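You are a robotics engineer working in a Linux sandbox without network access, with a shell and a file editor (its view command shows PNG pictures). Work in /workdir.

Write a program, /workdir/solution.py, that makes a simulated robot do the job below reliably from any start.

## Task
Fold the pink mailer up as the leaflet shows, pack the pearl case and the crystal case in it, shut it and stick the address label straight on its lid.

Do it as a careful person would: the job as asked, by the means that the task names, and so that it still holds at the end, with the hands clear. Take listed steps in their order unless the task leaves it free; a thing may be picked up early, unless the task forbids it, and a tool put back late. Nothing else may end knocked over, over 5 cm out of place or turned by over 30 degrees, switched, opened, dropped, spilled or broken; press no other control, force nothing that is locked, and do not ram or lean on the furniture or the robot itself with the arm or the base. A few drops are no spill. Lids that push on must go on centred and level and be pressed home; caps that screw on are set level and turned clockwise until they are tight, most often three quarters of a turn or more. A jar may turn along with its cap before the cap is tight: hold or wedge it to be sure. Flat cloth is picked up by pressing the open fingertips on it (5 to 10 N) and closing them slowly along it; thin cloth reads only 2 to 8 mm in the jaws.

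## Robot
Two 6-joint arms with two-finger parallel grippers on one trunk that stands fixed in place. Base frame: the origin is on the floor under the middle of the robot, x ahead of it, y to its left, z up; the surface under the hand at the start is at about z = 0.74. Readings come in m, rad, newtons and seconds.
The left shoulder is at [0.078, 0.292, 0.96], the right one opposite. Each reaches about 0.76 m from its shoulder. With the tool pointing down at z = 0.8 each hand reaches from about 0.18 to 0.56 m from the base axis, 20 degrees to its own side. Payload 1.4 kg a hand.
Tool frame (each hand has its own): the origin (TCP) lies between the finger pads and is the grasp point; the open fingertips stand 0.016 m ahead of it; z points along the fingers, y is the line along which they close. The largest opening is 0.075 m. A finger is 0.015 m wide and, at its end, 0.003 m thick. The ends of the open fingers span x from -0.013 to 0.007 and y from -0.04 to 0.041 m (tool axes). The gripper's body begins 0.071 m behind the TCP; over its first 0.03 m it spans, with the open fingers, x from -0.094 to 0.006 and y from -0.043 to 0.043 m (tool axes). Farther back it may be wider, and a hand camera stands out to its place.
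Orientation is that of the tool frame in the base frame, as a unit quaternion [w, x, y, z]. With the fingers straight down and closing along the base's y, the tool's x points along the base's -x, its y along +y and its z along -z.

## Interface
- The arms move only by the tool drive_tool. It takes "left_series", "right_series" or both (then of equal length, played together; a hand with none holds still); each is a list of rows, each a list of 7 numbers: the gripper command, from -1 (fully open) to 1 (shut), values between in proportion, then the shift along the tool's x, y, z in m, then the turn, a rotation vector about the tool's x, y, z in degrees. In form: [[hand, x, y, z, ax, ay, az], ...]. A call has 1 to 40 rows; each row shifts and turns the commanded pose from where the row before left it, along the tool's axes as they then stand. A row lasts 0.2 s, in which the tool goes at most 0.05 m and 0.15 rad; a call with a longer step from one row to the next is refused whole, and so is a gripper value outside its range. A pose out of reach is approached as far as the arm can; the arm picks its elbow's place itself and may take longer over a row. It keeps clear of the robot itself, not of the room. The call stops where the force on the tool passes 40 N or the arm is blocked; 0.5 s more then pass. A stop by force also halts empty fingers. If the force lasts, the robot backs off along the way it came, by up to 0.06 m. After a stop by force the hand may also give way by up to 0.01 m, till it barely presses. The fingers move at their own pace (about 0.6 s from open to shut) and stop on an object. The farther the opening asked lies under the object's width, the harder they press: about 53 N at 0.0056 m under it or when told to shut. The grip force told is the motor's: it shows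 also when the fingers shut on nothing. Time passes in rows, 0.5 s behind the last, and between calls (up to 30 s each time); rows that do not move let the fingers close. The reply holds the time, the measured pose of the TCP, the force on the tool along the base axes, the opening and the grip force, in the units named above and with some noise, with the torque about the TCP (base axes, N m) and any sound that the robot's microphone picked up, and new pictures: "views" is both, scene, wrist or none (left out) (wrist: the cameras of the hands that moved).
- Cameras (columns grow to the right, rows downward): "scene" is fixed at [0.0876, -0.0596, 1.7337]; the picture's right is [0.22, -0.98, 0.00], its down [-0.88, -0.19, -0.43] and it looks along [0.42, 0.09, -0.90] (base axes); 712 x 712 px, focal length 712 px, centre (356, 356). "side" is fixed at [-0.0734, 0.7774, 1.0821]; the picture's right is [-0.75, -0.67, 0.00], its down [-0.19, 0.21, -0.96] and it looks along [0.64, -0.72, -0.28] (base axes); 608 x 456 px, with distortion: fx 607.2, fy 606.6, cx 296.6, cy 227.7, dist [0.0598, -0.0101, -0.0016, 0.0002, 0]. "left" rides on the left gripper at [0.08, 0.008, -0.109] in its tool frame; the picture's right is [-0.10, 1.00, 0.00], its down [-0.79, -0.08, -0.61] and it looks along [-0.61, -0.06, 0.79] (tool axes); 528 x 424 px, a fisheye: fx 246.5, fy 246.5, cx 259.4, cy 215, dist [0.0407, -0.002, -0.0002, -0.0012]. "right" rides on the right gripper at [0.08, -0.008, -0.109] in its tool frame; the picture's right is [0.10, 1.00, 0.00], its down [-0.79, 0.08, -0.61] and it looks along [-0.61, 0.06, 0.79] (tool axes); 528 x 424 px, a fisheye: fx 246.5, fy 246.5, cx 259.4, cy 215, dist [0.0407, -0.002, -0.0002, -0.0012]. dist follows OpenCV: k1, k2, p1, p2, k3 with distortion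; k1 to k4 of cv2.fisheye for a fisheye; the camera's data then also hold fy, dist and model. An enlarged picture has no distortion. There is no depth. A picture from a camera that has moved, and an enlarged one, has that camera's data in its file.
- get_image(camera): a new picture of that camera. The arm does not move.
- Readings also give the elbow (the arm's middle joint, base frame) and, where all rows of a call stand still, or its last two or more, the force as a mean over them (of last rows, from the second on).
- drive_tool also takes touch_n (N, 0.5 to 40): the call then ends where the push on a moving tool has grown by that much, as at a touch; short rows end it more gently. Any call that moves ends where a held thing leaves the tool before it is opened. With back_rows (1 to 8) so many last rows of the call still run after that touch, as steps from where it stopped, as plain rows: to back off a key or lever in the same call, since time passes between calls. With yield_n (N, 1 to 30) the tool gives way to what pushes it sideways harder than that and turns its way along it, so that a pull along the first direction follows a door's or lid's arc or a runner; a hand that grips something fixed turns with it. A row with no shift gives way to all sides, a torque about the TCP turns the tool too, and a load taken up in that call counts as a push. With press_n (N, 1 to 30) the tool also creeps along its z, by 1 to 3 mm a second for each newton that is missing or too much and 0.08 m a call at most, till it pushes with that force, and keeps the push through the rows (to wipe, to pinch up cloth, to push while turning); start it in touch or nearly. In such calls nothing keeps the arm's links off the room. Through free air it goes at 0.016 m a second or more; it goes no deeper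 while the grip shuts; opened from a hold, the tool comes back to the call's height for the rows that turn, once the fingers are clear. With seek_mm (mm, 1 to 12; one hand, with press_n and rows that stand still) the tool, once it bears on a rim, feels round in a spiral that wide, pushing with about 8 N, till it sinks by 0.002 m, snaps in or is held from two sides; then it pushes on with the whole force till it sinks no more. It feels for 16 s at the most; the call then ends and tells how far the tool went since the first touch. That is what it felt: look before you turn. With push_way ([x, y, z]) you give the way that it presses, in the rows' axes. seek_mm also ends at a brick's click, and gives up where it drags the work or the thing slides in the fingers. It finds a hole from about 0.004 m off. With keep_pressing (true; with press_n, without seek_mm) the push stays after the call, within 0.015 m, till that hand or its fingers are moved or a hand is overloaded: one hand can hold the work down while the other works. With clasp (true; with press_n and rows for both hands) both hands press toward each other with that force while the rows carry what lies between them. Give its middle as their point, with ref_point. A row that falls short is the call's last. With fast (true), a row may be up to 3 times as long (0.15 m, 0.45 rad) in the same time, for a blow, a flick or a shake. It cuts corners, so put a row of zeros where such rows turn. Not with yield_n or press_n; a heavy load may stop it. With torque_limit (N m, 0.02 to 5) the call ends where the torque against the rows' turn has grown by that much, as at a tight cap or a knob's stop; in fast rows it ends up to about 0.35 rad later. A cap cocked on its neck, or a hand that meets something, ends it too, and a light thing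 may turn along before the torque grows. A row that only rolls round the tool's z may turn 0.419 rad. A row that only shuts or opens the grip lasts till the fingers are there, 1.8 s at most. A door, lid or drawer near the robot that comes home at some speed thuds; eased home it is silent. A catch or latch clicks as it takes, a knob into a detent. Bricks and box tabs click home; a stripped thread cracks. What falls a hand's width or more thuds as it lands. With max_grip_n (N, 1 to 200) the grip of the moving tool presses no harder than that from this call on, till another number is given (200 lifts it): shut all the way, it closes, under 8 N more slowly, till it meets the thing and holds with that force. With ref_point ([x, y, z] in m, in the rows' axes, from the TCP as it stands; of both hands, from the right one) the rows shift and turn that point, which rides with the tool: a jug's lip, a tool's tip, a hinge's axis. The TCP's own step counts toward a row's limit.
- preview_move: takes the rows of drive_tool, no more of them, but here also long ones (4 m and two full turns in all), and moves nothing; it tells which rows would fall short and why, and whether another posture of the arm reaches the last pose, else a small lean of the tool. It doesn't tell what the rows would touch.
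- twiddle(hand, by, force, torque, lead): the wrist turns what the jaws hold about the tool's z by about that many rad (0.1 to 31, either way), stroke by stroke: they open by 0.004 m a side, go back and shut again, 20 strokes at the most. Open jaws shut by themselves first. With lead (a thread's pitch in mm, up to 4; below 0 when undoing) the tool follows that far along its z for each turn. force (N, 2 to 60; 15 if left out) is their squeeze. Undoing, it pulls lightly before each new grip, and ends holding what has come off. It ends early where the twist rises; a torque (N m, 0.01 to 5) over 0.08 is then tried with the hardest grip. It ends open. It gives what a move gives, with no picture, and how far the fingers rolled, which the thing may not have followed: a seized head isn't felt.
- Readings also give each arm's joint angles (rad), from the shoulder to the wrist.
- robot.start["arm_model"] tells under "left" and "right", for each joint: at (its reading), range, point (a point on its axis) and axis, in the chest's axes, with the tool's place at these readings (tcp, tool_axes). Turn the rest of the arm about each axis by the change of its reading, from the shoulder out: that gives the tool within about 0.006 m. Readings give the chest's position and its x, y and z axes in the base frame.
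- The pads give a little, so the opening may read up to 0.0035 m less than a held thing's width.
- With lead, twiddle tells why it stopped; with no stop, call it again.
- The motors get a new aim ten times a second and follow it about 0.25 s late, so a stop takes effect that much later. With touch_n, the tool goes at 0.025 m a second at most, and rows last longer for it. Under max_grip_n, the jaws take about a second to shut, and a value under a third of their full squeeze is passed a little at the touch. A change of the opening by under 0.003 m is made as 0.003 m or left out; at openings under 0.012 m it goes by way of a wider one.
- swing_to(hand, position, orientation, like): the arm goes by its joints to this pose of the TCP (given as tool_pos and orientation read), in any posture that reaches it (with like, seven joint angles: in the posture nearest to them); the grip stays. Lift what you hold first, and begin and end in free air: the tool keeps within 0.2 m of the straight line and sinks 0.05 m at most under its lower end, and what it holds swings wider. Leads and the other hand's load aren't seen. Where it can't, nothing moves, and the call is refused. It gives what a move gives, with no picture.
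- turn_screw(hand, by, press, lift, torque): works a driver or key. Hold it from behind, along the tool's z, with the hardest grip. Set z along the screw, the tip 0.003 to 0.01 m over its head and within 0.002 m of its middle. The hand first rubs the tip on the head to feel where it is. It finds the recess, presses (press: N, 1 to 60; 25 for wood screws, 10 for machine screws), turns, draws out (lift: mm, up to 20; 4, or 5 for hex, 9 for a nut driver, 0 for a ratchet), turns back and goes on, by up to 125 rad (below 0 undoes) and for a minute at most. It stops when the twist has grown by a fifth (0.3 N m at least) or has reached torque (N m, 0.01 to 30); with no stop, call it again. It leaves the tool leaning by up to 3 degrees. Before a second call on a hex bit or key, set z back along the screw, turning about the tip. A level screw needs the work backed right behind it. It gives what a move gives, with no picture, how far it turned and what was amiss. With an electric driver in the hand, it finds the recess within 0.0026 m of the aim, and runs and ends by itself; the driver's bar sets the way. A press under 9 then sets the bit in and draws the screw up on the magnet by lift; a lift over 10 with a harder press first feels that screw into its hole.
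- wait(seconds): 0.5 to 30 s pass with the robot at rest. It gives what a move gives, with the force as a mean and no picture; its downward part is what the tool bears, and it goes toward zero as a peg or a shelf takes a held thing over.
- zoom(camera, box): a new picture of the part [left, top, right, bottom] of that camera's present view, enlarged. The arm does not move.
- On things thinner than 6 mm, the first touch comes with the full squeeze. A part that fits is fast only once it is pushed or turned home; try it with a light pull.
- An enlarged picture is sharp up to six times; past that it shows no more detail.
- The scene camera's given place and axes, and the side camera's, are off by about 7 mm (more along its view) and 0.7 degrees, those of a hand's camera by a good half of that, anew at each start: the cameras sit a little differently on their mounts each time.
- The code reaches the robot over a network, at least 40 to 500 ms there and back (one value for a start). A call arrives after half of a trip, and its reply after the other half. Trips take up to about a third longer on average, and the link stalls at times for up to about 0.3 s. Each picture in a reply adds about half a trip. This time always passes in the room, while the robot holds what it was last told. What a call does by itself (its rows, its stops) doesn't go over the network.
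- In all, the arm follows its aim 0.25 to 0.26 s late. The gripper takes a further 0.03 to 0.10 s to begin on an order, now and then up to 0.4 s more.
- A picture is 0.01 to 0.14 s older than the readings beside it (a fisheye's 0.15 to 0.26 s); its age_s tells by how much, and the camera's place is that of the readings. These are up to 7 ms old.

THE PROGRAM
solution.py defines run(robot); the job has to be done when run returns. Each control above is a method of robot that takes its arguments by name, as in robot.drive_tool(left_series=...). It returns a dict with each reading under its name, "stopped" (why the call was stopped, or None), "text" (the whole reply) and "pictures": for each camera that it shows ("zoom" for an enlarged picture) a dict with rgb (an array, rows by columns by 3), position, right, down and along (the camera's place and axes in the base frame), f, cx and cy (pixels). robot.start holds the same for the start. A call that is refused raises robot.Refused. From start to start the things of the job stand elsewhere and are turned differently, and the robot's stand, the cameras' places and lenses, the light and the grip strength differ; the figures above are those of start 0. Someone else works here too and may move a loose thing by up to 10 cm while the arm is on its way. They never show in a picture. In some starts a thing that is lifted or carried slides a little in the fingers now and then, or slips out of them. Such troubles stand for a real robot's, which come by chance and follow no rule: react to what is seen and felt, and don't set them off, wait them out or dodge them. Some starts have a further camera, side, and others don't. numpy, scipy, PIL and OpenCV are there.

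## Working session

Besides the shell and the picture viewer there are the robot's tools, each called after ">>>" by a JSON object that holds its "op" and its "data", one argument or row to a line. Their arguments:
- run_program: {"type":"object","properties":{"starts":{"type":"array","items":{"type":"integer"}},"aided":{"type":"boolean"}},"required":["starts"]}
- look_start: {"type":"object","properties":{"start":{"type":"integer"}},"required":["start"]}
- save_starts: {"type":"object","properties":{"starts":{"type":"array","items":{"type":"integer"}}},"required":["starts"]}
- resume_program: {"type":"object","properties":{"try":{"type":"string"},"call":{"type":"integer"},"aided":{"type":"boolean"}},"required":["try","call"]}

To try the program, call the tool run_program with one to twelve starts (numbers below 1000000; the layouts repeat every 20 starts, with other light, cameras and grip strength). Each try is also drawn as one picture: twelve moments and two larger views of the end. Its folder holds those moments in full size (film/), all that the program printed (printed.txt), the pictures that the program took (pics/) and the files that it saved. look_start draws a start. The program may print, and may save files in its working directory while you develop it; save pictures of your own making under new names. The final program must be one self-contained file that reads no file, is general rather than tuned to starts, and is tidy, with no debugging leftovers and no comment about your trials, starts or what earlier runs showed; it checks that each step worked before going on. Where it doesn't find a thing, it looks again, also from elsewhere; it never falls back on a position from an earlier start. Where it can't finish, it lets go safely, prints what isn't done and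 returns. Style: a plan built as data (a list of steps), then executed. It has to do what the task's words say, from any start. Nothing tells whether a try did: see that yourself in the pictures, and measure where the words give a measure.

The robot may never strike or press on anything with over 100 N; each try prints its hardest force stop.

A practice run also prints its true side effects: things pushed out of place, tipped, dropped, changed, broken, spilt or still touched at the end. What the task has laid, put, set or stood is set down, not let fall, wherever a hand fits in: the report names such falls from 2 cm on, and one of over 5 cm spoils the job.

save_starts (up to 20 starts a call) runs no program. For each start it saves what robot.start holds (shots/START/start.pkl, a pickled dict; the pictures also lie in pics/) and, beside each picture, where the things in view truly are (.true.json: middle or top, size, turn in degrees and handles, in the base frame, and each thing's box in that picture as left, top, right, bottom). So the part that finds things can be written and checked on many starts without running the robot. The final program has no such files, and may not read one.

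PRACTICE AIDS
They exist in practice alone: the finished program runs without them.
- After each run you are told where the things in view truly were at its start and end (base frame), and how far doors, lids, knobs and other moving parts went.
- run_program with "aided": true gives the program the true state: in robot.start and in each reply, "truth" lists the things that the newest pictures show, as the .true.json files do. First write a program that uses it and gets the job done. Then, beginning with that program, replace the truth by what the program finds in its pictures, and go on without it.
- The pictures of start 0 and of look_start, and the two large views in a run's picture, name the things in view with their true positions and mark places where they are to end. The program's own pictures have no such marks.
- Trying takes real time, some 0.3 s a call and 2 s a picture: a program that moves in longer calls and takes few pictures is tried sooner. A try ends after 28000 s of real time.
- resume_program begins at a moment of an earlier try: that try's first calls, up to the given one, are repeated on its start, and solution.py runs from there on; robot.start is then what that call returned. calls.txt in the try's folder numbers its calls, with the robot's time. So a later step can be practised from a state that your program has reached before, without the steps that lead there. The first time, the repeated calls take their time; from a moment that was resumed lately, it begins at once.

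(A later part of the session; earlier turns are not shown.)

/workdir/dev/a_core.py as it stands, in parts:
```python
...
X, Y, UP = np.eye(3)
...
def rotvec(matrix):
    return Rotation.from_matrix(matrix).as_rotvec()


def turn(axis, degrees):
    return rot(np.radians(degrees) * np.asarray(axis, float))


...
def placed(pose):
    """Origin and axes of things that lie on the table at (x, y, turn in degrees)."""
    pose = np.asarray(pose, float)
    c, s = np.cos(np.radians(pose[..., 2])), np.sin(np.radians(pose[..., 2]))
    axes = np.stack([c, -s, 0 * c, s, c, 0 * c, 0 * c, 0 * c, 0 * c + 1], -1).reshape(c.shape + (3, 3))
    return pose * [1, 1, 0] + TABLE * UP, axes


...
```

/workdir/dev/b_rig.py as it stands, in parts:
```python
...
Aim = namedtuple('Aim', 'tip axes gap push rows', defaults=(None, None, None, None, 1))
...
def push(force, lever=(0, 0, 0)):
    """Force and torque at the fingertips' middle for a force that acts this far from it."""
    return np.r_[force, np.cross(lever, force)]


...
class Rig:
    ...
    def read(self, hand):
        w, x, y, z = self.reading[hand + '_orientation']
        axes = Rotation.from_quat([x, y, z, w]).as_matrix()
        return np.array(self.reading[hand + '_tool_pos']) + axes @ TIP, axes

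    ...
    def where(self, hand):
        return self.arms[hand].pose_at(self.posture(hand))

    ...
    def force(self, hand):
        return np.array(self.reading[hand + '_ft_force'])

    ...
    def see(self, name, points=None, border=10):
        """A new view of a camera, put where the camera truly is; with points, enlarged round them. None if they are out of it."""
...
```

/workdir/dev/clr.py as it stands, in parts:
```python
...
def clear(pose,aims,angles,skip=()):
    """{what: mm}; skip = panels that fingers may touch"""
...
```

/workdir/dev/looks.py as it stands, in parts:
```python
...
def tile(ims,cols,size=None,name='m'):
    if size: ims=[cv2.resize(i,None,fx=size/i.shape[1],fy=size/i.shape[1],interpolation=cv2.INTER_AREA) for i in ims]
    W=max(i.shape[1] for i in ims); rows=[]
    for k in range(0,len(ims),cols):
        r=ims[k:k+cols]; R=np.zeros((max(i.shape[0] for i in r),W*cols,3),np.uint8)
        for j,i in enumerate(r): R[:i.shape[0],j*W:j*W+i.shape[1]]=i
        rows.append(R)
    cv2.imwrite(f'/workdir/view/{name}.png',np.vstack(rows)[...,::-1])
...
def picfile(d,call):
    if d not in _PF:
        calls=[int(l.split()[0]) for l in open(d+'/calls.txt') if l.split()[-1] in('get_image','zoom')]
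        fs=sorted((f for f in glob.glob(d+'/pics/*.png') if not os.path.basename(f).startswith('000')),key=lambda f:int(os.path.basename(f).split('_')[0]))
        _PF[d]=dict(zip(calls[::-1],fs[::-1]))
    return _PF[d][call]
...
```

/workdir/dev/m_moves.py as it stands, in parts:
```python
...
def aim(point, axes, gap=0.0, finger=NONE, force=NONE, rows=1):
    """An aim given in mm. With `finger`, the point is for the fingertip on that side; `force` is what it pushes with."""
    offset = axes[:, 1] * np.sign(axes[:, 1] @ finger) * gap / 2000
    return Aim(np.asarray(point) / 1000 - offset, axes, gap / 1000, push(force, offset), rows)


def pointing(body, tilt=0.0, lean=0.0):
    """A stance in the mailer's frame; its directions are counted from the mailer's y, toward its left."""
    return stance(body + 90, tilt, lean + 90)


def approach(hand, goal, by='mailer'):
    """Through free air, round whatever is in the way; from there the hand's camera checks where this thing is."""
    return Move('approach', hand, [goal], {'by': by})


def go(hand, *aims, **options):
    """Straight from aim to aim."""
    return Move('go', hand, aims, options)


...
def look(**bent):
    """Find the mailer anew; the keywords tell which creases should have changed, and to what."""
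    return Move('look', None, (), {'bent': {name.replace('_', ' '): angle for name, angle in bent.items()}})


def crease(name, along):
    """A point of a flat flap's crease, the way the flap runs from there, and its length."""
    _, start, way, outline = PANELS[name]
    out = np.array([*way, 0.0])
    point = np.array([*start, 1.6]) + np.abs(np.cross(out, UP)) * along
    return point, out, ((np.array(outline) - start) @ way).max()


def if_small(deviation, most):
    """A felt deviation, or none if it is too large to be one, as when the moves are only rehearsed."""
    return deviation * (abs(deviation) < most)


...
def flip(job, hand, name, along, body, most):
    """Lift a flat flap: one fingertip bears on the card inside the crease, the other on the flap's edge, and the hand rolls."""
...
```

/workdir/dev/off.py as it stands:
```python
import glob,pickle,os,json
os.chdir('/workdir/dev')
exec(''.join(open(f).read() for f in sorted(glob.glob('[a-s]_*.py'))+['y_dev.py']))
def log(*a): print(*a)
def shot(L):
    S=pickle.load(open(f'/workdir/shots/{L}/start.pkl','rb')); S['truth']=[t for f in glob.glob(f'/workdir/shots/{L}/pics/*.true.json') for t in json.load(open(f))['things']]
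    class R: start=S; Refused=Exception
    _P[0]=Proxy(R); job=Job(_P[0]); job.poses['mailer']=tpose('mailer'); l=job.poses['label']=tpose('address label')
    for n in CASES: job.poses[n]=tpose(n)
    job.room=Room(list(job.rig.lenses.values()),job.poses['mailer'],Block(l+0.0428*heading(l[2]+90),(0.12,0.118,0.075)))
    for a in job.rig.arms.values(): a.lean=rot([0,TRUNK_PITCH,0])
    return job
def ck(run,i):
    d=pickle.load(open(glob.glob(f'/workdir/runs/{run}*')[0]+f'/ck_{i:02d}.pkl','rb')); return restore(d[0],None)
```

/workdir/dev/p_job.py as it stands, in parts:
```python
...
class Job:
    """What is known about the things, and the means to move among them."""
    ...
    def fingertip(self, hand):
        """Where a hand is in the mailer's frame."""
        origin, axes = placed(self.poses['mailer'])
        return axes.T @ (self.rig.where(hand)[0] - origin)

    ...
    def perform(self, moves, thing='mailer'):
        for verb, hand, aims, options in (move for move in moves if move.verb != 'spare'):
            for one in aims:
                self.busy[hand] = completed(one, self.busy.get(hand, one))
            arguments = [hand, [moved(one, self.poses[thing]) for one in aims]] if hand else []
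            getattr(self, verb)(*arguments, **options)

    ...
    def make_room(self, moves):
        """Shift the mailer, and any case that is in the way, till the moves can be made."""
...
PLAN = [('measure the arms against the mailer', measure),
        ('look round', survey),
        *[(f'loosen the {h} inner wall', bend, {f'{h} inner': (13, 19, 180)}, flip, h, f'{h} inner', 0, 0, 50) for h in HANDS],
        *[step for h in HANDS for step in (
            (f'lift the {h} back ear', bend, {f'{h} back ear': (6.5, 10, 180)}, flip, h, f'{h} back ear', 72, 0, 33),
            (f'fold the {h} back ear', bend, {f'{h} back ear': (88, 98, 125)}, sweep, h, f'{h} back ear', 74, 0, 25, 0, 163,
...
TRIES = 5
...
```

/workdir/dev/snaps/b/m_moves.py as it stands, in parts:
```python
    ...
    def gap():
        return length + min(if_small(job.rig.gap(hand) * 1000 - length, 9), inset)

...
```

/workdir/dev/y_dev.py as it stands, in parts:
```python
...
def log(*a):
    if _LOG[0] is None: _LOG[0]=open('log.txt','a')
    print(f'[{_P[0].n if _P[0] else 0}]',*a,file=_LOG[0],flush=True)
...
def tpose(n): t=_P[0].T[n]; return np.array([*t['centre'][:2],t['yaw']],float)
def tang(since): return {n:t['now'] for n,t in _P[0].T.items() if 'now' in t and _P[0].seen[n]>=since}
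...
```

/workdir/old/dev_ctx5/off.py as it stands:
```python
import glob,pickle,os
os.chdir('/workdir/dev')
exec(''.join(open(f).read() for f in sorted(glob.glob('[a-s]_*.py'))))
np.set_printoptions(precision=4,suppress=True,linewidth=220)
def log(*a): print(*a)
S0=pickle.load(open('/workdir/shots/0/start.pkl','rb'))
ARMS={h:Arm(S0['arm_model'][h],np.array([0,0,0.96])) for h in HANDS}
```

```bash
cd /workdir/dev && sed -n '/^def flip/,/^def sweep/p' snaps/b/m_moves.py; cat > x_flip.py <<'EOF'

Job.go=_go
def trial(job, hand, name, along, body, grip, press, chunks, beyond=2.5, inset0=14, tilt=-2):
    hinge, out, length = crease(name, along)
    squeezed = 0.03; res=[]; b0=tpose('mailer')
    def axes(angle): return turn(np.cross(out, UP), angle) @ pointing(body)
    def heel(height, force=0, rows=1):
        return aim(hinge + out * (length + beyond) + (height - 1.6) * UP, axes(tilt), length + beyond+inset0, out, rows=rows)._replace(push=push(-force * UP))
    def toe(angle, force, opened=0, height=0, rows=1):
        span = inset * np.cos(np.radians(angle)) + np.sqrt(length ** 2 - (inset * np.sin(np.radians(angle))) ** 2) - angle / 30
        one = aim(spot + height * UP, axes(angle), span + opened, -out, -force * UP, rows)
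        return one if opened else one._replace(gap=squeezed)
    def note():
        o,a=placed(job.poses['mailer']); p,R=job.rig.where(hand); r=np.degrees(rotvec(a.T@R@pointing(body).T)); F=a.T@job.rig.force(hand)
        res.append(f"r{r@np.cross(out,UP):.1f}/{r@out:.1f} g{job.rig.gap(hand)*1000:.1f} b{(a.T@((tpose('mailer')-b0)*[1000,1000,0]))@out:.0f} F{F@out:.0f},{F[2]:.0f} a{tang(0)[name]:.1f}")
    inset, spot = 10, hinge - 14 * out
    yield approach(hand, heel(60))
    yield go(hand, heel(4), rest=2, settle=True, max_grip_n=200)
    yield go(hand, heel(0, rows=2), heel(0, press), rest=1); note()
    yield go(hand, Aim(gap=squeezed), rest=6, max_grip_n=grip); note()
    inset += if_small(1000 * job.rig.gap(hand) - length - inset, 18)
    spot = hinge + out * (if_small((1000 * job.fingertip(hand) - hinge) @ out - (length - inset) / 2, 9) - inset)
    for ch in chunks:
        yield go(hand, *[toe(a, press) for a in ch], rest=1); note()
        if PICS: job.rig.see(hand, job.rig.where(hand)[0]+job.rig.where(hand)[1]@np.array([[0,.045,0],[0,-.045,0]]),25)
        if job.rig.gap(hand)<0.04: break
    yield go(hand, toe(ch[-1]/2, 0.6*press), swing=0.08)
    yield go(hand, toe(ch[-1]/2, 0, 10, 3, 3), toe(ch[-1]/2, 0, 10, 60), max_grip_n=200)
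    log(f'G {grip} P {press} |',' | '.join(res))
def exper(job):
    hand,name,along,body=ARGS
    for tr in TRIALS:
        job.make_room(flip(job,hand,name,along,body,32))
        hinge, out, length = crease(name, along)
        job.perform(trial(job,hand,name,along,body,*tr))
        if tang(0)[name]>1:
            job.perform([go(hand,aim(hinge+out*(length-10)+50*UP,pointing(body),length+3,out),aim(hinge+out*(length-10),pointing(body),length+3,out,-3*UP),rest=3),go(hand,aim(hinge+out*(length-10)+30*UP,pointing(body),length+3,out))])
        job.busy.clear(); job.look()
def log_look(*a): pass
def log_glance(*a): pass
EOF
cat > x_f1.py <<'EOF'
PICS=True
ARGS=('left','front',-70,-90); CH=[(-1.5,0,2),(5,),(8,),(11,),(14,),(17,20),(23,26),(29,32,35)]
TRIALS=[(7,16,CH),(7,16,CH),(12,16,CH),(18,16,CH)]
PLAN[8]=('x',exper); TRIES=1
EOF
./bld -r 073_start28 8 -s 9 x_flip.py x_f1.py
```

```text
def flip(job, hand, name, along, body, most):
    """Lift a flat flap: one fingertip bears on the card inside the crease, the other on the flap's edge, and the hand rolls."""
    hinge, out, length = crease(name, along)
    inset, press, squeezed = 3, 12, 0.03

    def axes(angle):
        return turn(np.cross(out, UP), angle) @ pointing(body)

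    def heel(beyond, height, force=NONE, rows=1):
        return aim(hinge + out * (length + beyond) + (height - 1.6) * UP, axes(-4), length + inset, out, force, rows)

    def toe(angle, gap, force, height=0, rows=1):
        return aim(hinge - out * inset + height * UP, axes(angle), gap, -out, -force * UP, rows)

    def gap():
        return length + min(if_small(job.rig.gap(hand) * 1000 - length, 9), inset)

    last = toe(most + 2, length, 0)
    yield spare(hand, last._replace(tip=last.tip - 0.01 * out))
    yield approach(hand, heel(3, 60))
    yield go(hand, heel(3, 4), rest=2, settle=True)
    yield go(hand, heel(3, 0, -2 * UP), heel(-2, 0, -2 * UP - 1.5 * out, 7), rest=1)
    hinge = hinge + out * if_small((job.fingertip(hand) - heel(0, 0).tip) @ out * 1000, 12)
    yield go(hand, toe(-1.5, length + inset, press)._replace(push=push(-press * UP)), rest=1)
    yield go(hand, Aim(gap=squeezed), rest=4, max_grip_n=11)
    span = gap()
    yield go(hand, *[toe(a, span - inset * (1 - np.cos(np.radians(a))) - a / 30, press)._replace(gap=squeezed)
                     for a in np.linspace(2, most, most // 3)], rest=1)
    yield hold(5)
    span = gap()
    yield go(hand, toe(most / 2, span, 0.6 * press)._replace(gap=squeezed), swing=0.08)
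    yield leave(hand, toe(most / 2, span + 12, 0, 3, 3), toe(most / 2, span + 12, 0, 60), max_grip_n=200)


def sweep(job, hand, name, along, body, lean, last, pin_at, pin_axes, force):
resume: try 073_start28 call 247
built 153197
```

>>> {"op": "resume_program", "data": {
  "try": "073_start28",
  "call": 247,
  "aided": true
}}

```text
start 28: the program ran to its end; ended at 556 s after 9 calls; force stops 0; side effects: parcel is still touched; parcel front is still touched; picture: runs/074_start28/film.png
truly, at the start (base frame, m): pink mailer middle [0.341, 0.09, 0.741], turned -108.0 degrees; pearl case middle [0.389, 0.361, 0.748], turned -78.0 degrees; pink mailer inside top [0.345, 0.089, 0.742], turned -108.0 degrees; crystal case middle [0.507, 0.306, 0.748], turned 82.0 degrees; address label middle [0.568, -0.261, 0.815], turned -61.0 degrees; pink mailer right wall top middle [0.295, -0.052, 0.741], turned to 0.0 degrees (shut 90.0, open 0.0); pink mailer right outer wall middle [0.304, -0.024, 0.741], turned to -0.0 degrees (shut 90.0, open 0.0); pink mailer right inner wall middle [0.285, -0.08, 0.741], turned to 0.0 degrees (shut 90.0, open 0.0); pink mailer left inner wall middle [0.396, 0.26, 0.741], turned to 0.0 degrees (shut 90.0, open 0.0); pink mailer right front ear middle [0.232, 0.008, 0.741], turned to -0.0 degrees (shut 90.0, open 0.0); pink mailer left wall top middle [0.387, 0.232, 0.741], turned to 0.0 degrees (shut 90.0, open 0.0); pink mailer left front ear middle [0.301, 0.221, 0.741], turned to -0.0 degrees (shut 90.0, open 0.0); pink mailer left outer wall middle [0.378, 0.204, 0.741], turned to -0.0 degrees (shut 90.0, open 0.0); pink mailer right back ear middle [0.38, -0.04, 0.741], turned to 0.0 degrees (shut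 90.0, open 0.0); pink mailer left back ear middle [0.45, 0.172, 0.741], turned to 0.0 degrees (shut 90.0, open 0.0); pink mailer front wall middle [0.266, 0.115, 0.741], turned to 0.0 degrees (shut 90.0, open 0.0)
truly, at the end (base frame, m): pink mailer middle [0.332, -0.001, 0.741], turned -92.0 degrees; pearl case middle [0.389, 0.361, 0.748], turned -78.0 degrees; pink mailer inside top [0.336, -0.001, 0.742], turned -92.0 degrees; crystal case middle [0.507, 0.306, 0.748], turned 82.0 degrees; address label middle [0.568, -0.261, 0.815], turned -61.0 degrees; pink mailer left front ear middle [0.258, 0.113, 0.743], turned to 0.2 degrees (shut 90.0, open 0.0); pink mailer front wall middle [0.252, 0.002, 0.743], turned to 3.8 degrees (shut 90.0, open 0.0); pink mailer left outer wall middle [0.336, 0.118, 0.741], turned to 0.2 degrees (shut 90.0, open 0.0); pink mailer left wall top middle [0.337, 0.148, 0.741], turned to 0.4 degrees (shut 90.0, open 0.0); pink mailer left inner wall middle [0.338, 0.175, 0.754], turned to 26.5 degrees (shut 90.0, open 0.0); pink mailer left back ear middle [0.413, 0.083, 0.764], turned to 94.4 degrees (shut 90.0, open 0.0); pink mailer back wall middle [0.411, -0.004, 0.741], turned to -0.0 degrees (shut 90.0, open 0.0); pink mailer right front ear middle [0.249, -0.11, 0.743], turned to 0.2 degrees (shut 90.0, open 0.0); pink mailer right outer wall middle [0.327, -0.121, 0.741], turned to 0.0 degrees (shut 90.0, open 0.0); pink mailer right back ear middle [0.406, -0.091, 0.764], turned to 95.1 degrees (shut 90.0, open 0.0); pink mailer right inner wall middle [0.325, -0.177, 0.755], turned to 30.9 degrees (shut 90.0, open 0.0)
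truly, parts that move: pink mailer right wall top turns from 90 (shut) to 0 (open) degrees: 0 at the start, -0.7 to 2.2 on the way, -0.2 at the end; pink mailer right outer wall turns from 90 (shut) to 0 (open) degrees: -0 at the start, -0.1 to 0.3 on the way, 0 at the end; pink mailer right inner wall turns from 90 (shut) to 0 (open) degrees: 0 at the start, 0 to 59.6 on the way, 30.9 at the end; pink mailer left inner wall turns from 90 (shut) to 0 (open) degrees: 0 at the start, -0.1 to 54 on the way, 26.5 at the end; pink mailer right front ear turns from 90 (shut) to 0 (open) degrees: -0 at the start, -0 to 0.2 on the way, 0.2 at the end; pink mailer left wall top turns from 90 (shut) to 0 (open) degrees: 0 at the start, -1.2 to 0.8 on the way, 0.4 at the end; pink mailer left front ear turns from 90 (shut) to 0 (open) degrees: -0 at the start, -0 to 0.2 on the way, 0.2 at the end; pink mailer left outer wall turns from 90 (shut) to 0 (open) degrees: -0 at the start, -0.2 to 0.2 on the way, 0.2 at the end
```

```bash
cd /workdir/dev && W=600 ./lg 074; ls ../runs/074_start28/pics | tail -3
```

```text
/workdir/runs/074_start28
[247] === step 8 x cpu 1
[256] Traceback line 2436, in trial < line 1828, in <genexpr> < line 1828, in perform < line 2446, in exper < line 2297, in attempt < line 2406, in run ValueError: matmul: Input operand 1 has a mismatch in its core dimension 0, with gufunc signature (n?,k),(k,m?)->(n?,m?) (size 2 is different from 3)
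292_zoom.png
295_left.json
295_left.png
```

```bash
cd /workdir/dev && sed -i 's/job.rig.where(hand)\[1\]@np.array(\[\[0,.045,0\],\[0,-.045,0\]\])/np.array([[0,.045,0],[0,-.045,0]])@job.rig.where(hand)[1].T/' x_flip.py && ./bld -r 073_start28 8 -s 9 x_flip.py x_f1.py
```

```text
resume: try 073_start28 call 247
built 153199
```

>>> {"op": "resume_program", "data": {
  "try": "073_start28",
  "call": 247,
  "aided": true
}}

```text
start 28: the program ran to its end; ended at 742 s after 125 calls; force stops 0; side effects: none; picture: runs/075_start28/film.png
truly, at the start (base frame, m): pink mailer middle [0.341, 0.09, 0.741], turned -108.0 degrees; pearl case middle [0.389, 0.361, 0.748], turned -78.0 degrees; pink mailer inside top [0.345, 0.089, 0.742], turned -108.0 degrees; crystal case middle [0.507, 0.306, 0.748], turned 82.0 degrees; address label middle [0.568, -0.261, 0.815], turned -61.0 degrees; pink mailer right wall top middle [0.295, -0.052, 0.741], turned to 0.0 degrees (shut 90.0, open 0.0); pink mailer right outer wall middle [0.304, -0.024, 0.741], turned to -0.0 degrees (shut 90.0, open 0.0); pink mailer right inner wall middle [0.285, -0.08, 0.741], turned to 0.0 degrees (shut 90.0, open 0.0); pink mailer left inner wall middle [0.396, 0.26, 0.741], turned to 0.0 degrees (shut 90.0, open 0.0); pink mailer right front ear middle [0.232, 0.008, 0.741], turned to -0.0 degrees (shut 90.0, open 0.0); pink mailer left wall top middle [0.387, 0.232, 0.741], turned to 0.0 degrees (shut 90.0, open 0.0); pink mailer left front ear middle [0.301, 0.221, 0.741], turned to -0.0 degrees (shut 90.0, open 0.0); pink mailer left outer wall middle [0.378, 0.204, 0.741], turned to -0.0 degrees (shut 90.0, open 0.0); pink mailer right back ear middle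 [0.38, -0.04, 0.741], turned to 0.0 degrees (shut 90.0, open 0.0); pink mailer left back ear middle [0.45, 0.172, 0.741], turned to 0.0 degrees (shut 90.0, open 0.0); pink mailer front wall middle [0.266, 0.115, 0.741], turned to 0.0 degrees (shut 90.0, open 0.0)
truly, at the end (base frame, m): pink mailer middle [0.323, 0.002, 0.741], turned -93.0 degrees; pearl case middle [0.389, 0.361, 0.748], turned -78.0 degrees; pink mailer inside top [0.327, 0.001, 0.743], turned -93.0 degrees; crystal case middle [0.507, 0.306, 0.748], turned 82.0 degrees; address label middle [0.568, -0.261, 0.815], turned -61.0 degrees; pink mailer left inner wall middle [0.333, 0.178, 0.754], turned to 26.4 degrees (shut 90.0, open 0.0); pink mailer right inner wall middle [0.313, -0.173, 0.755], turned to 30.7 degrees (shut 90.0, open 0.0); pink mailer left wall top middle [0.331, 0.151, 0.741], turned to 0.3 degrees (shut 90.0, open 0.0); pink mailer right wall top middle [0.314, -0.148, 0.741], turned to -0.2 degrees (shut 90.0, open 0.0); pink mailer left outer wall middle [0.329, 0.121, 0.741], turned to 0.1 degrees (shut 90.0, open 0.0); pink mailer right back ear middle [0.396, -0.09, 0.764], turned to 94.9 degrees (shut 90.0, open 0.0); pink mailer right outer wall middle [0.316, -0.118, 0.741], turned to 0.1 degrees (shut 90.0, open 0.0); pink mailer left back ear middle [0.405, 0.085, 0.764], turned to 94.2 degrees (shut 90.0, open 0.0); pink mailer left front ear middle [0.252, 0.118, 0.749], turned to 0.2 degrees (shut 90.0, open 0.0); pink mailer right front ear middle [0.24, -0.106, 0.749], turned to 0.2 degrees (shut 90.0, open 0.0); pink mailer right lid wing middle [0.475, -0.109, 0.741], turned to 0.3 degrees (shut 90.0, open 0.0)
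truly, parts that move: pink mailer right wall top turns from 90 (shut) to 0 (open) degrees: 0 at the start, -0.2 to 0 on the way, -0.2 at the end; pink mailer right outer wall turns from 90 (shut) to 0 (open) degrees: -0 at the start, -0 to 0.3 on the way, 0.1 at the end; pink mailer right inner wall turns from 90 (shut) to 0 (open) degrees: 0 at the start, 0 to 31 on the way, 30.7 at the end; pink mailer left inner wall turns from 90 (shut) to 0 (open) degrees: 0 at the start, 0 to 26.5 on the way, 26.4 at the end; pink mailer right front ear turns from 90 (shut) to 0 (open) degrees: -0 at the start, -0 to 0.2 on the way, 0.2 at the end; pink mailer left wall top turns from 90 (shut) to 0 (open) degrees: 0 at the start, 0 to 0.4 on the way, 0.3 at the end; pink mailer left front ear turns from 90 (shut) to 0 (open) degrees: -0 at the start, -0 to 0.2 on the way, 0.2 at the end; pink mailer left outer wall turns from 90 (shut) to 0 (open) degrees: -0 at the start, -0 to 0.3 on the way, 0.1 at the end
```

```bash
cd /workdir/dev && W=600 ./lg 075
```

```text
/workdir/runs/075_start28
[247] === step 8 x cpu 1
[269] G 7 P 16 | r-1.2/0.1 g70.4 b0 F-3,24 a0.2 | r-1.4/0.2 g63.0 b3 F-0,22 a0.1 | r1.5/-0.1 g63.0 b3 F2,21 a3.3 | r4.5/-0.1 g62.8 b3 F1,21 a6.9 | r7.5/-0.2 g62.8 b3 F1,23 a10.5 | r10.4/0.0 g62.6 b3 F1,22 a14.2 | r13.4/-0.2 g62.3 b3 F-0,21 a17.5 | r18.2/0.5 g29.0 b5 F-2,12 a2.1
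[300] G 7 P 16 | r-1.1/0.0 g69.7 b0 F-1,24 a1.8 | r-1.2/-0.3 g65.1 b2 F-1,26 a1.9 | r1.5/-0.7 g64.9 b2 F1,23 a4.5 | r4.3/-0.4 g64.6 b2 F1,24 a8.0 | r7.6/-0.4 g64.4 b2 F2,24 a12.1 | r11.0/-0.3 g62.3 b2 F-0,25 a15.9 | r13.6/-0.2 g62.1 b2 F-0,23 a19.1 | r20.0/-0.1 g61.4 b2 F-2,23 a26.8 | r25.0/0.5 g42.1 b3 F-4,20 a10.3 | r32.9/1.2 g28.3 b5 F-2,16 a10.3
[332] G 12 P 16 | r-1.4/-0.3 g70.2 b0 F-4,25 a8.2 | r-1.3/-0.6 g59.6 b2 F1,26 a8.2 | r1.3/-0.8 g59.3 b2 F2,25 a11.1 | r4.5/-0.8 g59.1 b2 F1,24 a14.8 | r7.3/-0.9 g58.9 b2 F0,26 a18.2 | r10.2/-0.6 g58.7 b2 F0,26 a21.6 | r13.5/-0.7 g58.2 b2 F0,27 a25.4 | r20.4/-0.2 g50.8 b2 F-1,23 a31.0 | r25.9/-0.4 g50.6 b2 F-2,22 a36.7 | r34.9/-0.2 g50.1 b2 F-3,22 a46.1
[365] G 18 P 16 | r-1.2/0.1 g69.9 b0 F-0,22 a11.3 | r-1.5/0.1 g61.6 b2 F2,24 a11.5 | r2.0/-0.1 g61.4 b2 F2,23 a15.5 | r4.9/-0.1 g61.2 b2 F2,23 a19.1 | r8.6/-0.0 g58.9 b2 F1,22 a23.2 | r12.3/0.1 g51.3 b2 F-1,23 a26.3 | r14.9/0.6 g51.3 b2 F0,22 a29.1 | r21.1/0.6 g50.4 b2 F-1,21 a35.6 | r26.9/0.8 g49.7 b2 F-1,20 a41.7 | r35.2/0.6 g49.2 b2 F1,18 a50.4
[372] END OK
```

```bash
cd /workdir/dev && ls ../runs/075_start28/pics/*zoom.png | sort -V | tail -45 | head -0; python3 - <<'EOF'
exec(open('off.py').read()); exec(open('looks.py').read())
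d='/workdir/runs/075_start28'
calls=[int(l.split()[0]) for l in open(d+'/calls.txt') if l.split()[-1]=='zoom' and 247<int(l.split()[0])<300]
print(calls)
ims=[cv2.imread(picfile(d,c))[...,::-1] for c in calls]
print([i.shape for i in ims])
tile([ims[k] for k in (0,2,4,5)],2,700)
EOF
```

```text
[257, 259, 261, 263, 265, 267, 275, 276, 284, 286, 288, 290, 292, 294, 296, 298]
[(528, 528, 3), (528, 528, 3), (528, 528, 3), (528, 528, 3), (528, 528, 3), (528, 528, 3), (712, 712, 3), (454, 608, 3), (528, 528, 3), (528, 528, 3), (528, 528, 3), (528, 528, 3), (528, 528, 3), (528, 528, 3), (528, 528, 3), (528, 528, 3)]
```

View /workdir/view/m.png

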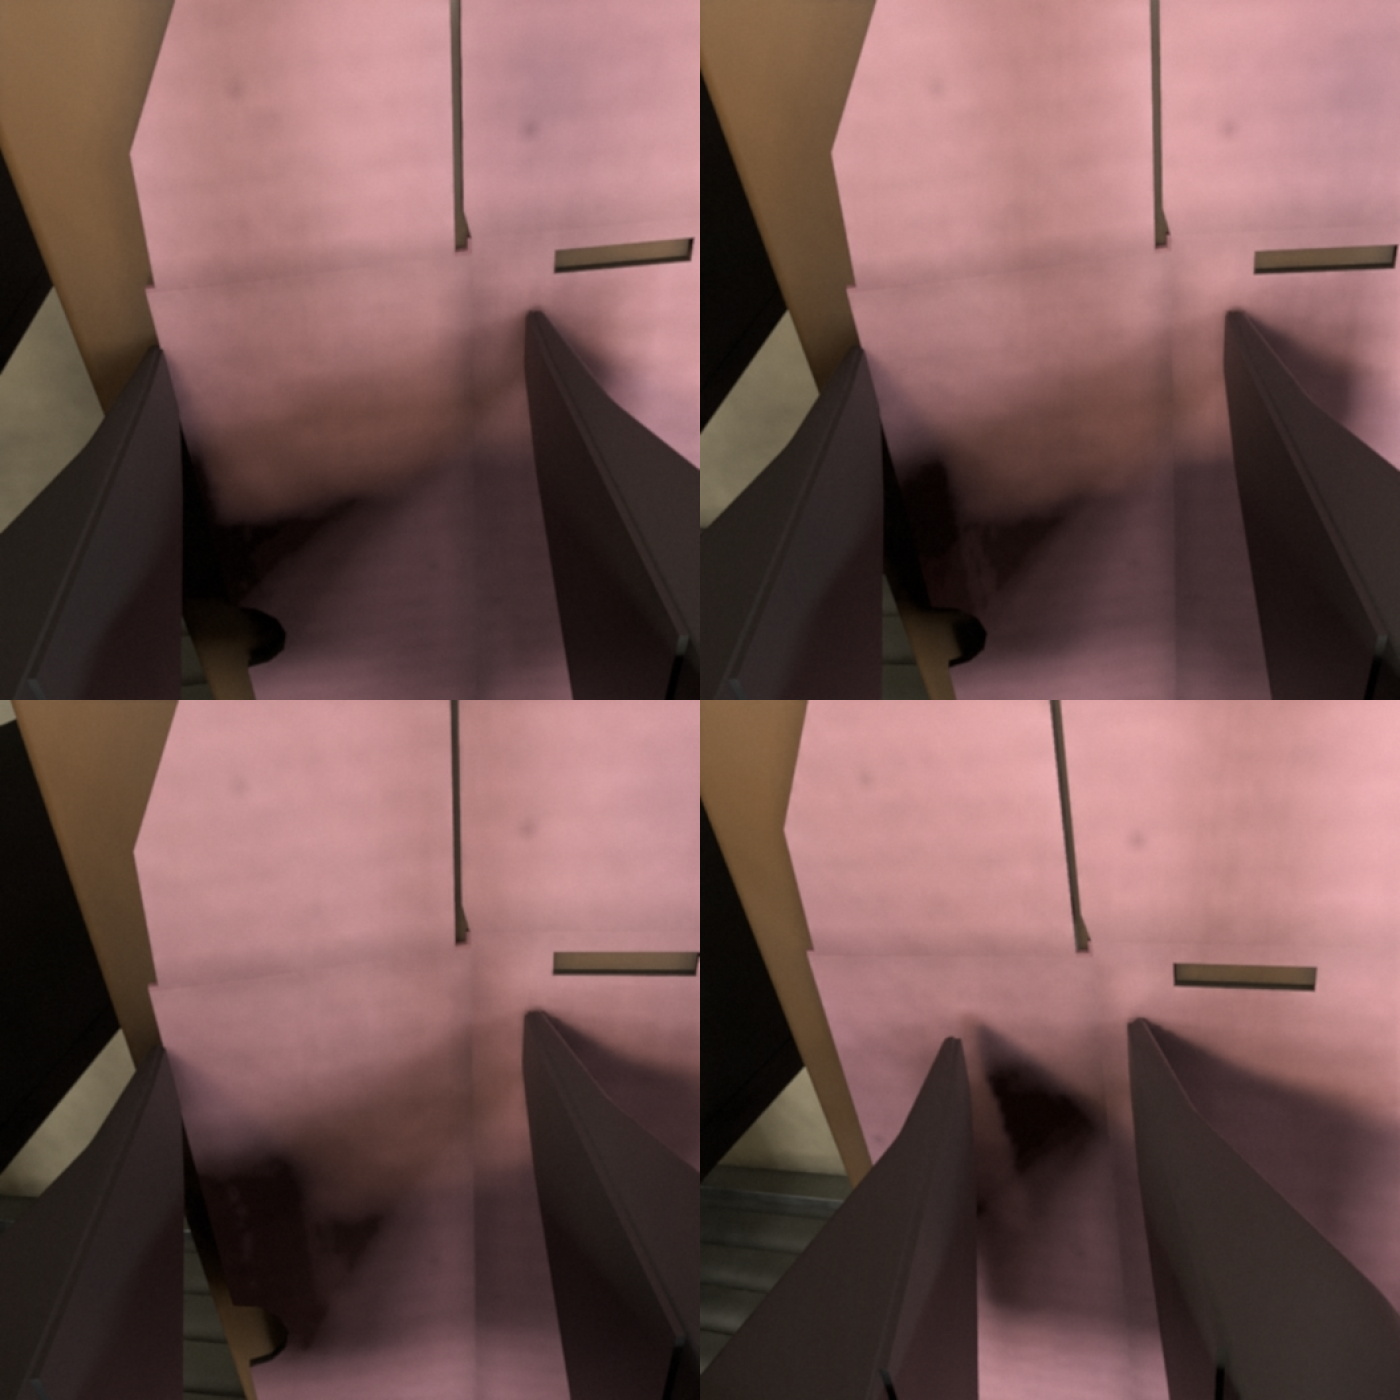

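```bash
cd /workdir/dev && W=210 ./seg 073_start31 455 530 | cut -c1-210
```

```text
[455] look 383,3,-84 d0,-1,3 e-8,-5,-0.9 q0.83 f=91 b=90 lfe=90 lo=90 lt=90/82 li=90/97 rbe=94
[455] === step 14 lock the right side wall cpu 65
[455] room [  0.383   0.003 -83.936] -> [  0.38   0.14 -90.  ] rating 14
[457] gL -2.1,-2.6,0.0 q0.80
[458] . l L -43,-51,25 e -1,1,-0 F -0.5,-0.2,0.8 g33  | box -4,8,1 1 t0 f=88 lbe=90 lfe=90 li=97 lo=90 lt=82 rbe=94
[459] . l L -42,-51,25 e -0,2,-0 F 0.6,0.6,0.6 g2  | box -4,8,1 1 t0 f=90
[460] . l L -43,-51,24 e -1,1,-1 F -0.4,-0.6,4.5 g2  | box -4,8,1 1 t0 
[461] . l L -183,-35,24 e 1,1,-1 F 0.3,0.1,6.0 g2  | box -141,18,1 -5 t0 
[462] . l L -41,-52,93 e 1,-0,-2 F -0.4,0.5,-0.5 g24  | box -6,6,1 1 t0 
[468] look 380,139,-90 d-0,-1,0 e-6,-7,-0.9 q0.79 lt=90/82 li=90/97
[470] gR 0.0,-3.4,0.0 q0.81
[471] . r R 86,0,23 e 0,0,1 F -0.0,-1.3,0.7 g44  | box -13,6,1 -0 t0 rbe=98
[472] . r R 116,-0,69 e 0,-0,-1 F -0.5,1.2,-2.3 g44  | box -13,6,1 -0 t0 rbe=94
[475] gL -4.8,-1.1,0.0 q0.70
[476] . l L -75,-1,55 e -1,-1,-3 F -1.4,0.9,11.9 g40  | box -13,6,1 1 t0 
[478] gR 0.0,-1.1,0.0 q0.60
[479] . r L -75,-1,56 e -1,-1,-3 F 0.1,-0.4,10.7 g40 | R 210,-0,7 e -0,-0,-0 F -0.0,-0.9,0.9 g0  | box -13,6,1 1 t0 
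[480] . r L -78,-3,51 e -3,-3,-7 F 0.6,1.8,8.7 g40 | R 96,3,60 e 1,3,1 F 2.3,-1.4,2.5 g53  | box -24,8,1 1 t0 ri=87 ro=45 rt=11
[481] . r L -86,-5,42 e -11,-5,-16 F -0.5,0.5,1.6 g40 | R 81,1,49 e -1,1,3 F 1.5,-0.1,1.1 g44  | box -72,7,1 -0 t0 ro=22 rt=8
[482] . r L -86,-5,42 e -11,-5,-16 F 0.8,-0.0,0.6 g40 | R 77,2,33 e -2,2,3 F 1.2,-0.2,1.8 g34  | box -75,7,1 -0 t0 ri=114 ro=9
[483] . r L -86,-5,42 e -11,-5,-17 F 0.1,0.1,0.7 g40 | R 82,0,28 e 1,0,1 F 1.3,-1.0,0.9 g24  | box -92,8,1 -0 t0 ri=74 ro=15 rt=2
[484] . r L -86,-5,41 e -11,-5,-17 F 0.5,0.5,1.4 g40 | R 86,0,29 e 0,0,1 F 2.9,-1.4,2.1 g15  | box -92,8,1 -0 t0 
[485] . r L -86,-5,41 e -11,-5,-17 F 0.4,0.1,1.0 g40 | R 88,0,27 e -0,0,1 F 1.1,-0.2,1.1 g8  | box -92,8,1 -0 t0 ri=72
[487] . r L -86,-6,41 e -11,-6,-17 F 1.2,-1.0,0.5 g40 | R 87,-0,40 e 1,-0,-2 F 1.0,0.3,-0.2 g14  | box -92,8,1 -0 t0 ri=68 ro=19
[488] . r L -86,-6,41 e -11,-6,-17 F 1.1,-0.0,-0.4 g40 | R 83,1,49 e -1,1,1 F -0.8,0.8,-0.1 g30  | box -95,4,1 -3 t0 ri=75
[489] . r L -86,-6,41 e -11,-6,-17 F -0.1,-1.0,-0.2 g40 | R 81,4,50 e -0,0,-0 F -0.3,0.3,0.7 g48  | box -99,-0,1 -6 t0 ro=15
[490] . r L -86,-6,41 e -11,-6,-17 F 0.5,0.1,-0.3 g40 | R 87,-1,40 e 9,-10,-11 F 0.5,-0.5,0.3 g51  | box -100,-0,1 -7 t0 ri=69 ro=12
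[491] . r L -87,-4,41 e -12,-4,-18 F -0.9,0.0,1.4 g40 | R 93,6,46 e 11,-0,-0 F 4.8,-1.3,6.2 g58  | box -104,-0,2 -6 t1 ri=80 ro=9
[492] . r L -86,-4,40 e -12,-4,-18 F 0.6,-0.6,0.2 g40 | R 86,2,41 e -0,-4,-5 F 0.7,0.2,3.9 g57  | box -106,1,1 -9 t0 b=89 ri=92
[493] . r L -86,-4,40 e -12,-4,-18 F 0.7,-0.2,-0.4 g40 | R 82,0,37 e -4,-6,-8 F 0.4,0.9,13.5 g57  | box -106,1,1 -9 t0 ri=100
[494] . r L -86,-4,40 e -11,-4,-18 F 0.3,-1.1,-0.7 g40 | R 88,-19,15 e 1,-25,-29 F 0.7,0.6,0.2 g58  | box -93,-17,1 -7 t0 b=87 ri=122 rt=7
[495] . r L -86,-4,40 e -11,-4,-18 F -0.4,-0.9,1.6 g40 | R 88,-27,9 e 2,-33,-36 F 3.9,1.4,10.4 g57  | box -93,-17,2 -7 t1 l=-2
[496] . r L -86,-4,40 e -11,-4,-18 F 0.5,0.5,-0.1 g40 | R 87,-3,38 e 7,-11,-10 F -1.2,0.2,-0.4 g55  | box -102,-8,1 -4 t0 ri=83 ro=16 rt=2
[497] . r L -86,-4,40 e -11,-4,-18 F -0.1,-0.6,0.8 g40 | R 88,-2,39 e 10,-11,-12 F 1.6,-1.5,0.7 g52  | box -102,-8,1 -5 t0 ri=69 ro=10
[498] . r L -86,-4,40 e -11,-4,-18 F 0.5,0.4,1.3 g40 | R 84,-1,39 e 3,-8,-7 F 1.9,-0.4,1.0 g58  | box -103,-9,1 -5 t0 ri=93
[499] . r L -86,-4,40 e -11,-4,-18 F -0.2,0.7,-0.4 g40 | R 86,3,43 e -2,-3,-3 F -1.8,-0.3,8.1 g57  | box -103,-9,1 -5 t0 ri=96
[500] . r L -86,-4,40 e -11,-4,-18 F -0.1,-0.2,-0.4 g40 | R 78,2,36 e -10,-5,-8 F -1.8,1.9,14.3 g57  | box -103,-9,1 -5 t0 ri=108
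[501] . r L -86,-4,40 e -11,-4,-18 F -0.6,0.0,0.3 g40 | R 86,-18,14 e -3,-24,-30 F 0.3,0.3,4.1 g57  | box -90,-17,2 -7 t1 ri=124 rt=7
[502] . r L -86,-5,40 e -11,-5,-18 F -0.4,-0.2,1.2 g40 | R 85,-25,9 e -3,-31,-36 F 1.0,1.1,10.8 g57  | box -89,-17,3 -7 t2 f=86 ro=2
[503] . r L -86,-5,40 e -11,-5,-18 F -0.2,-0.2,0.2 g40 | R 86,-2,38 e 6,-10,-10 F -0.8,0.9,-0.8 g54  | box -101,-8,1 -5 t0 ri=84 ro=13 rt=2
[504] . r L -86,-5,40 e -11,-5,-18 F -0.1,0.0,0.2 g40 | R 87,-1,39 e 9,-10,-11 F 1.0,-0.6,0.6 g50  | box -101,-8,1 -5 t0 ri=71
[505] . r L -86,-5,40 e -11,-5,-18 F -0.0,-0.5,-0.7 g40 | R 84,-1,39 e 2,-8,-7 F 2.1,-0.7,1.0 g58  | box -101,-8,1 -5 t0 ri=95 ro=2
[506] . r L -86,-5,40 e -11,-5,-18 F -0.0,-0.8,1.0 g40 | R 83,2,41 e -3,-4,-4 F -1.4,0.7,4.4 g57  | box -101,-8,1 -5 t0 ri=102
[507] . r L -86,-5,40 e -11,-5,-18 F 0.2,-0.4,0.0 g40 | R 82,-7,26 e -3,-14,-18 F 0.0,0.5,2.7 g57 apart 30 | box -89,-18,1 -6 t0 ri=122 rt=4
[508] . r L -86,-5,40 e -11,-5,-18 F 0.7,-0.8,0.5 g40 | R 85,-18,16 e -0,-25,-29 F -1.1,1.9,5.9 g57 apart 30 | box -87,-19,1 -7 t0 ri=126 rt=7
[509] . r L -86,-5,40 e -11,-5,-18 F -0.2,-0.7,-0.4 g40 | R 85,-23,11 e -0,-30,-34 F 3.5,2.7,12.2 g57 apart 30 | box -87,-19,2 -7 t0 
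[510] . r L -86,-5,40 e -11,-5,-18 F 0.4,-1.1,0.1 g40 | R 86,-2,39 e 6,-10,-10 F -1.4,0.0,-0.1 g55  | box -101,-11,1 -6 t0 ri=85 ro=12 rt=2
[511] . r L -86,-5,40 e -11,-5,-18 F -0.8,0.2,-0.3 g40 | R 85,-1,39 e 7,-10,-12 F 0.0,0.3,-0.4 g52  | box -101,-10,1 -6 t0 ri=74
[512] . r L -86,-5,40 e -11,-5,-18 F -0.4,0.9,-1.1 g40 | R 83,-1,38 e 2,-8,-8 F 1.8,-2.0,1.1 g58  | box -102,-10,1 -6 t0 ri=95 ro=2
[513] . r L -86,-5,40 e -11,-5,-18 F 0.1,-1.1,0.5 g40 | R 86,2,42 e -3,-4,-4 F 2.0,0.4,4.2 g57  | box -103,-10,1 -7 t0 
[514] . r L -86,-5,40 e -11,-5,-18 F -0.0,-0.2,0.4 g40 | R 86,1,38 e -4,-6,-7 F -1.7,1.3,18.3 g57  | box -103,-10,1 -7 t0 ri=98 rt=-2
[515] . r L -86,-5,40 e -11,-5,-18 F 1.0,-0.9,-0.7 g40 | R 86,-17,16 e -4,-23,-29 F 0.0,2.5,3.9 g57  | box -88,-18,3 -8 t2 ri=124 rt=6
[516] . r L -86,-5,40 e -11,-5,-18 F 1.0,-0.4,0.9 g40 | R 86,-27,9 e -4,-33,-36 F 1.4,1.4,11.0 g57  | box -87,-17,5 -9 t4 f=85 ro=3
[517] . r L -86,-5,40 e -11,-5,-18 F 0.1,0.2,-0.3 g40 | R 86,-2,39 e 6,-10,-10 F -0.5,-0.2,-0.5 g54  | box -102,-9,1 -6 t0 f=87 ri=83 ro=13 rt=2
[518] . r L -86,-5,40 e -11,-5,-18 F 0.1,0.3,0.6 g40 | R 76,7,88 e -2,-1,-2 F -0.7,0.1,0.1 g54  | box -102,-9,1 -6 t0 ri=74
[520] . l L -75,1,135 e -0,1,-3 F 0.3,0.1,-0.1 g40  | box -102,-9,1 -6 t0 rfe=90
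[525] look 365,235,-97 d-14,96,-7 e-5,-6,-0.5 q0.83 b=86 lt=90/81 li=90/98 rfe=91 ro=13 rt=4 ri=70
[525] TROUBLE the right wall has not locked
[529] look 366,235,-97 d0,0,-0 e-4,-6,-0.7 q0.87 lt=90/81 li=90/98
[529] room [  0.366   0.235 -96.69 ] -> [  0.37   0.14 -90.  ] rating 14
```

```bash
cd /workdir/dev && W=190 ./seg 073_start21 345 392;  W=190 ./seg 073_start21 405 470
```

```text
[346] . l L -69,-64,6 e 1,8,-6 F 0.1,3.1,10.8 g31  | box -12,-8,1 2 t0 
[347] . l L -70,-80,70 e -0,-3,-3 F -0.7,0.4,-0.2 g74  | box -12,-8,1 2 t0 
[352] look 335,-3,-90 d-2,-0,0 e6,-12,-1.8 q0.91 f=15
[352] === step 9 raise the front wall cpu 68
[354] gL 2.5,-0.8,0.0 q0.71
[356] gR 0.6,-1.0,0.0 q0.89
[357] . r L -69,-74,52 e -0,-1,-2 F 0.4,-0.0,0.0 g74 | R 59,-2,0 e 4,-2,-1 F 4.3,2.3,21.9 g0  | box -12,-6,1 2 t0 
[358] . l L -67,-72,1 e -1,1,-3 F -0.4,0.3,-0.1 g74 | R 59,-2,0 e 4,-2,-1 F 3.8,1.8,22.0 g0  | box -12,-6,1 2 t0 
[359] . l L -68,19,25 e -2,-2,2 F 0.1,-1.8,9.4 g74 | R 59,-2,0 e 4,-2,-1 F 3.4,1.6,22.5 g0 apart 29 | box -13,-6,1 2 t0 f=142 lfe=-12 rfe=-12
[361] . l L -66,-31,96 e 0,-1,-2 F -0.3,0.0,-1.4 g74 | R 59,-2,0 e 4,-2,-1 F 2.7,1.4,22.1 g0  | box -13,-6,1 2 t0 f=84 lfe=-2 rfe=-2
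[362] . r L -66,-31,96 e 0,-1,-2 F 0.4,0.9,-0.4 g74 | R 54,1,92 e -1,1,2 F 0.5,0.3,-1.4 g0 apart 29 | box -14,-6,1 2 t0 
[368] look 335,-2,-90 d0,2,-0 e6,-13,-2.1 q0.83 f=100
[368] TROUBLE the front stands at 100 degrees
[372] look 335,-1,-90 d0,0,-0 e6,-12,-2.1 q0.83 
[374] gL 2.3,-0.0,0.0 q0.81
[376] gR -0.2,-1.7,0.0 q0.73
[377] . r L -71,-22,91 e -2,-0,-3 F -0.6,-0.0,0.0 g74 | R 59,-1,1 e 4,-1,-1 F 0.2,-1.3,18.4 g0  | box -12,-6,1 2 t0 
[378] . l L -67,-21,42 e -1,1,-1 F -0.4,0.3,-0.3 g74 | R 59,-1,1 e 4,-1,-1 F 0.1,-0.6,18.1 g0  | box -12,-6,1 2 t0 
[379] . l L -66,22,26 e 0,1,3 F 1.6,-0.9,11.5 g74 | R 59,-1,0 e 4,-1,-1 F 0.1,-0.9,18.6 g0 apart 29 | box -12,-6,1 2 t0 f=145 lfe=-20 rfe=-20
[381] . l L -65,-31,94 e 1,-0,-3 F -0.3,-0.1,-0.6 g74 | R 59,-1,1 e 4,-1,-1 F 0.3,-0.7,16.6 g0  | box -12,-6,1 2 t0 f=86 lfe=-9 rfe=-9
[382] . r L -65,-31,95 e 1,-0,-3 F -0.4,0.1,0.1 g74 | R 55,-2,91 e 0,-2,1 F 0.3,0.5,-1.4 g0 apart 29 | box -12,-6,1 2 t0 
[388] look 335,-1,-90 d0,-0,0 e6,-12,-2.0 q0.77 f=123 lfe=-0/-9 rfe=-0/-9
[388] TROUBLE the front stands at 123 degrees
[392] look 335,-1,-90 d0,0,-0 e6,-12,-2.1 q0.77 lfe=-0/-9 rfe=-0/-9
[408] look 336,-2,-90 d1,-0,0 e6,-13,-1.8 q0.78 f=122 lfe=-0/-9 rfe=-0/-9
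[408] TROUBLE the front stands at 122 degrees
[412] look 336,-2,-90 d0,-0,0 e6,-13,-1.8 q0.78 lfe=-0/-9 rfe=-0/-9
[414] gL 2.7,-0.0,0.0 q0.69
[416] gR -0.3,-1.4,0.0 q0.68
[417] . r L -71,-20,92 e -2,2,-1 F -0.8,-0.4,-0.7 g74 | R 60,1,0 e 5,1,-1 F -0.3,0.6,17.4 g0  | box -13,-5,1 2 t0 rbe=94
[418] . l L -67,-19,40 e -1,3,-3 F -0.9,-0.7,0.5 g74 | R 60,1,1 e 5,1,-1 F 0.2,0.9,17.2 g0  | box -13,-5,1 2 t0 
[419] . l L -65,23,25 e 1,2,2 F 1.3,-1.2,9.0 g74 | R 59,1,0 e 4,1,-1 F 0.4,0.7,18.4 g0 apart 29 | box -13,-5,1 2 t0 f=146 lfe=-24 rfe=-24
[421] . l L -69,-28,98 e -3,3,-0 F -0.8,-0.6,-0.5 g74 | R 59,1,1 e 4,1,-1 F 0.3,0.8,17.2 g0  | box -13,-5,1 2 t0 f=88 lfe=-13 rfe=-13
[422] . r L -69,-28,98 e -3,3,-0 F -0.2,-0.9,-1.2 g74 | R 58,-0,92 e 3,-0,2 F -0.0,-0.8,-1.9 g0 apart 29 | box -13,-5,1 2 t0 rbe=92
[428] look 336,-2,-90 d0,-0,0 e5,-13,-1.7 q0.90 f=87 lfe=0/-13 rfe=0/-13
[428] === step 10 fold the right front ear cpu 75
[430] gL 1.9,-1.2,0.0 q0.88
[431] . l L -44,-54,25 e -2,-1,0 F 0.1,-0.0,0.0 g32  | box -13,-5,1 2 t0 
[432] . l L -44,-54,25 e -2,-1,-0 F 0.2,1.0,-0.1 g2  | box -13,-7,1 3 t0 
[433] . l L -45,-55,24 e -3,-1,-1 F -1.9,-0.4,11.8 g2  | box -13,-7,1 3 t0 
[435] gR 2.2,-3.4,0.0 q0.83
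[436] . r L -44,-55,24 e -2,-1,-1 F -0.9,-0.6,10.0 g2 | R 129,-92,25 e 3,-0,2 F -0.2,0.0,1.2 g45  | box -13,-7,1 3 t0 
[437] . r L -44,-55,24 e -2,-1,-1 F -0.0,-0.5,8.6 g2 | R 79,-44,25 e 4,-0,2 F 1.2,0.7,0.9 g23  | box -13,-6,1 3 t0 rfe=128
[438] . r L -44,-54,24 e -2,-0,-1 F -0.4,-0.6,7.8 g2 | R 70,-47,24 e 3,3,1 F -0.3,1.1,0.3 g12  | box -14,-5,1 4 t0 rfe=161
[440] . r L -44,-54,24 e -2,-0,-1 F -0.8,-0.1,6.4 g2 | R 103,-45,73 e 2,2,-0 F 0.1,0.4,-0.8 g44  | box -14,-5,1 4 t0 rfe=96
[441] . l L -42,-55,92 e 0,2,-3 F -0.8,-0.2,-1.2 g24 | R 103,-44,73 e 2,2,-0 F 0.0,0.6,-0.6 g44  | box -13,-5,1 4 t0 
[447] look 337,-1,-88 d1,1,1 e6,-12,-2.5 q0.95 lfe=0/-13 rfe=96
[447] === step 11 fold the left front ear cpu 76
[449] gR 1.0,-2.5,0.0 q0.92
[450] . r R 43,-53,26 e 1,0,1 F -0.0,-0.7,0.9 g32  | box -12,-6,1 2 t0 
[451] . r R 43,-54,25 e 1,-1,-0 F -0.2,0.3,-0.2 g2  | box -13,-7,1 2 t0 
[452] . r R 45,-53,24 e 3,-0,-1 F 1.3,-0.8,2.7 g2  | box -13,-7,1 2 t0 
[454] gL 1.8,-2.3,0.0 q0.87
[455] !! ['stopped in row 3 (left hand): the force on the tool passed its limit at 50 N (the readings are from after the stop); the commanded pose is now the measured one']
[455] . l R 44,-53,25 e 0,0,0 F 2.1,-0.2,1.1 g2 | L -128,-87,42 e 0,0,0 F -2.8,-1.0,5.9 g45  | box -13,-7,2 2 t0 
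[455] TROUBLE a hand was stopped: stopped in row 3 (left hand): the force on the tool passed its limit at 50 N (the readings are from after the stop); the commanded pose is now the measured 
[465] look 336,-0,-88 d-1,1,0 e6,-12,-2.3 q0.95 lfe=0/-10
[467] gR 0.6,-2.5,0.0 q0.90
[468] . r R 41,-52,26 e -1,1,1 F 0.3,-0.3,0.7 g32  | box -13,-6,1 2 t0 lfe=-10
[469] . r R 41,-52,25 e -1,0,-0 F 0.4,0.4,-0.4 g2  | box -13,-5,1 2 t0 
[470] . r R 42,-52,24 e 0,1,-1 F -0.7,1.1,8.1 g2  | box -13,-6,1 2 t0 
```

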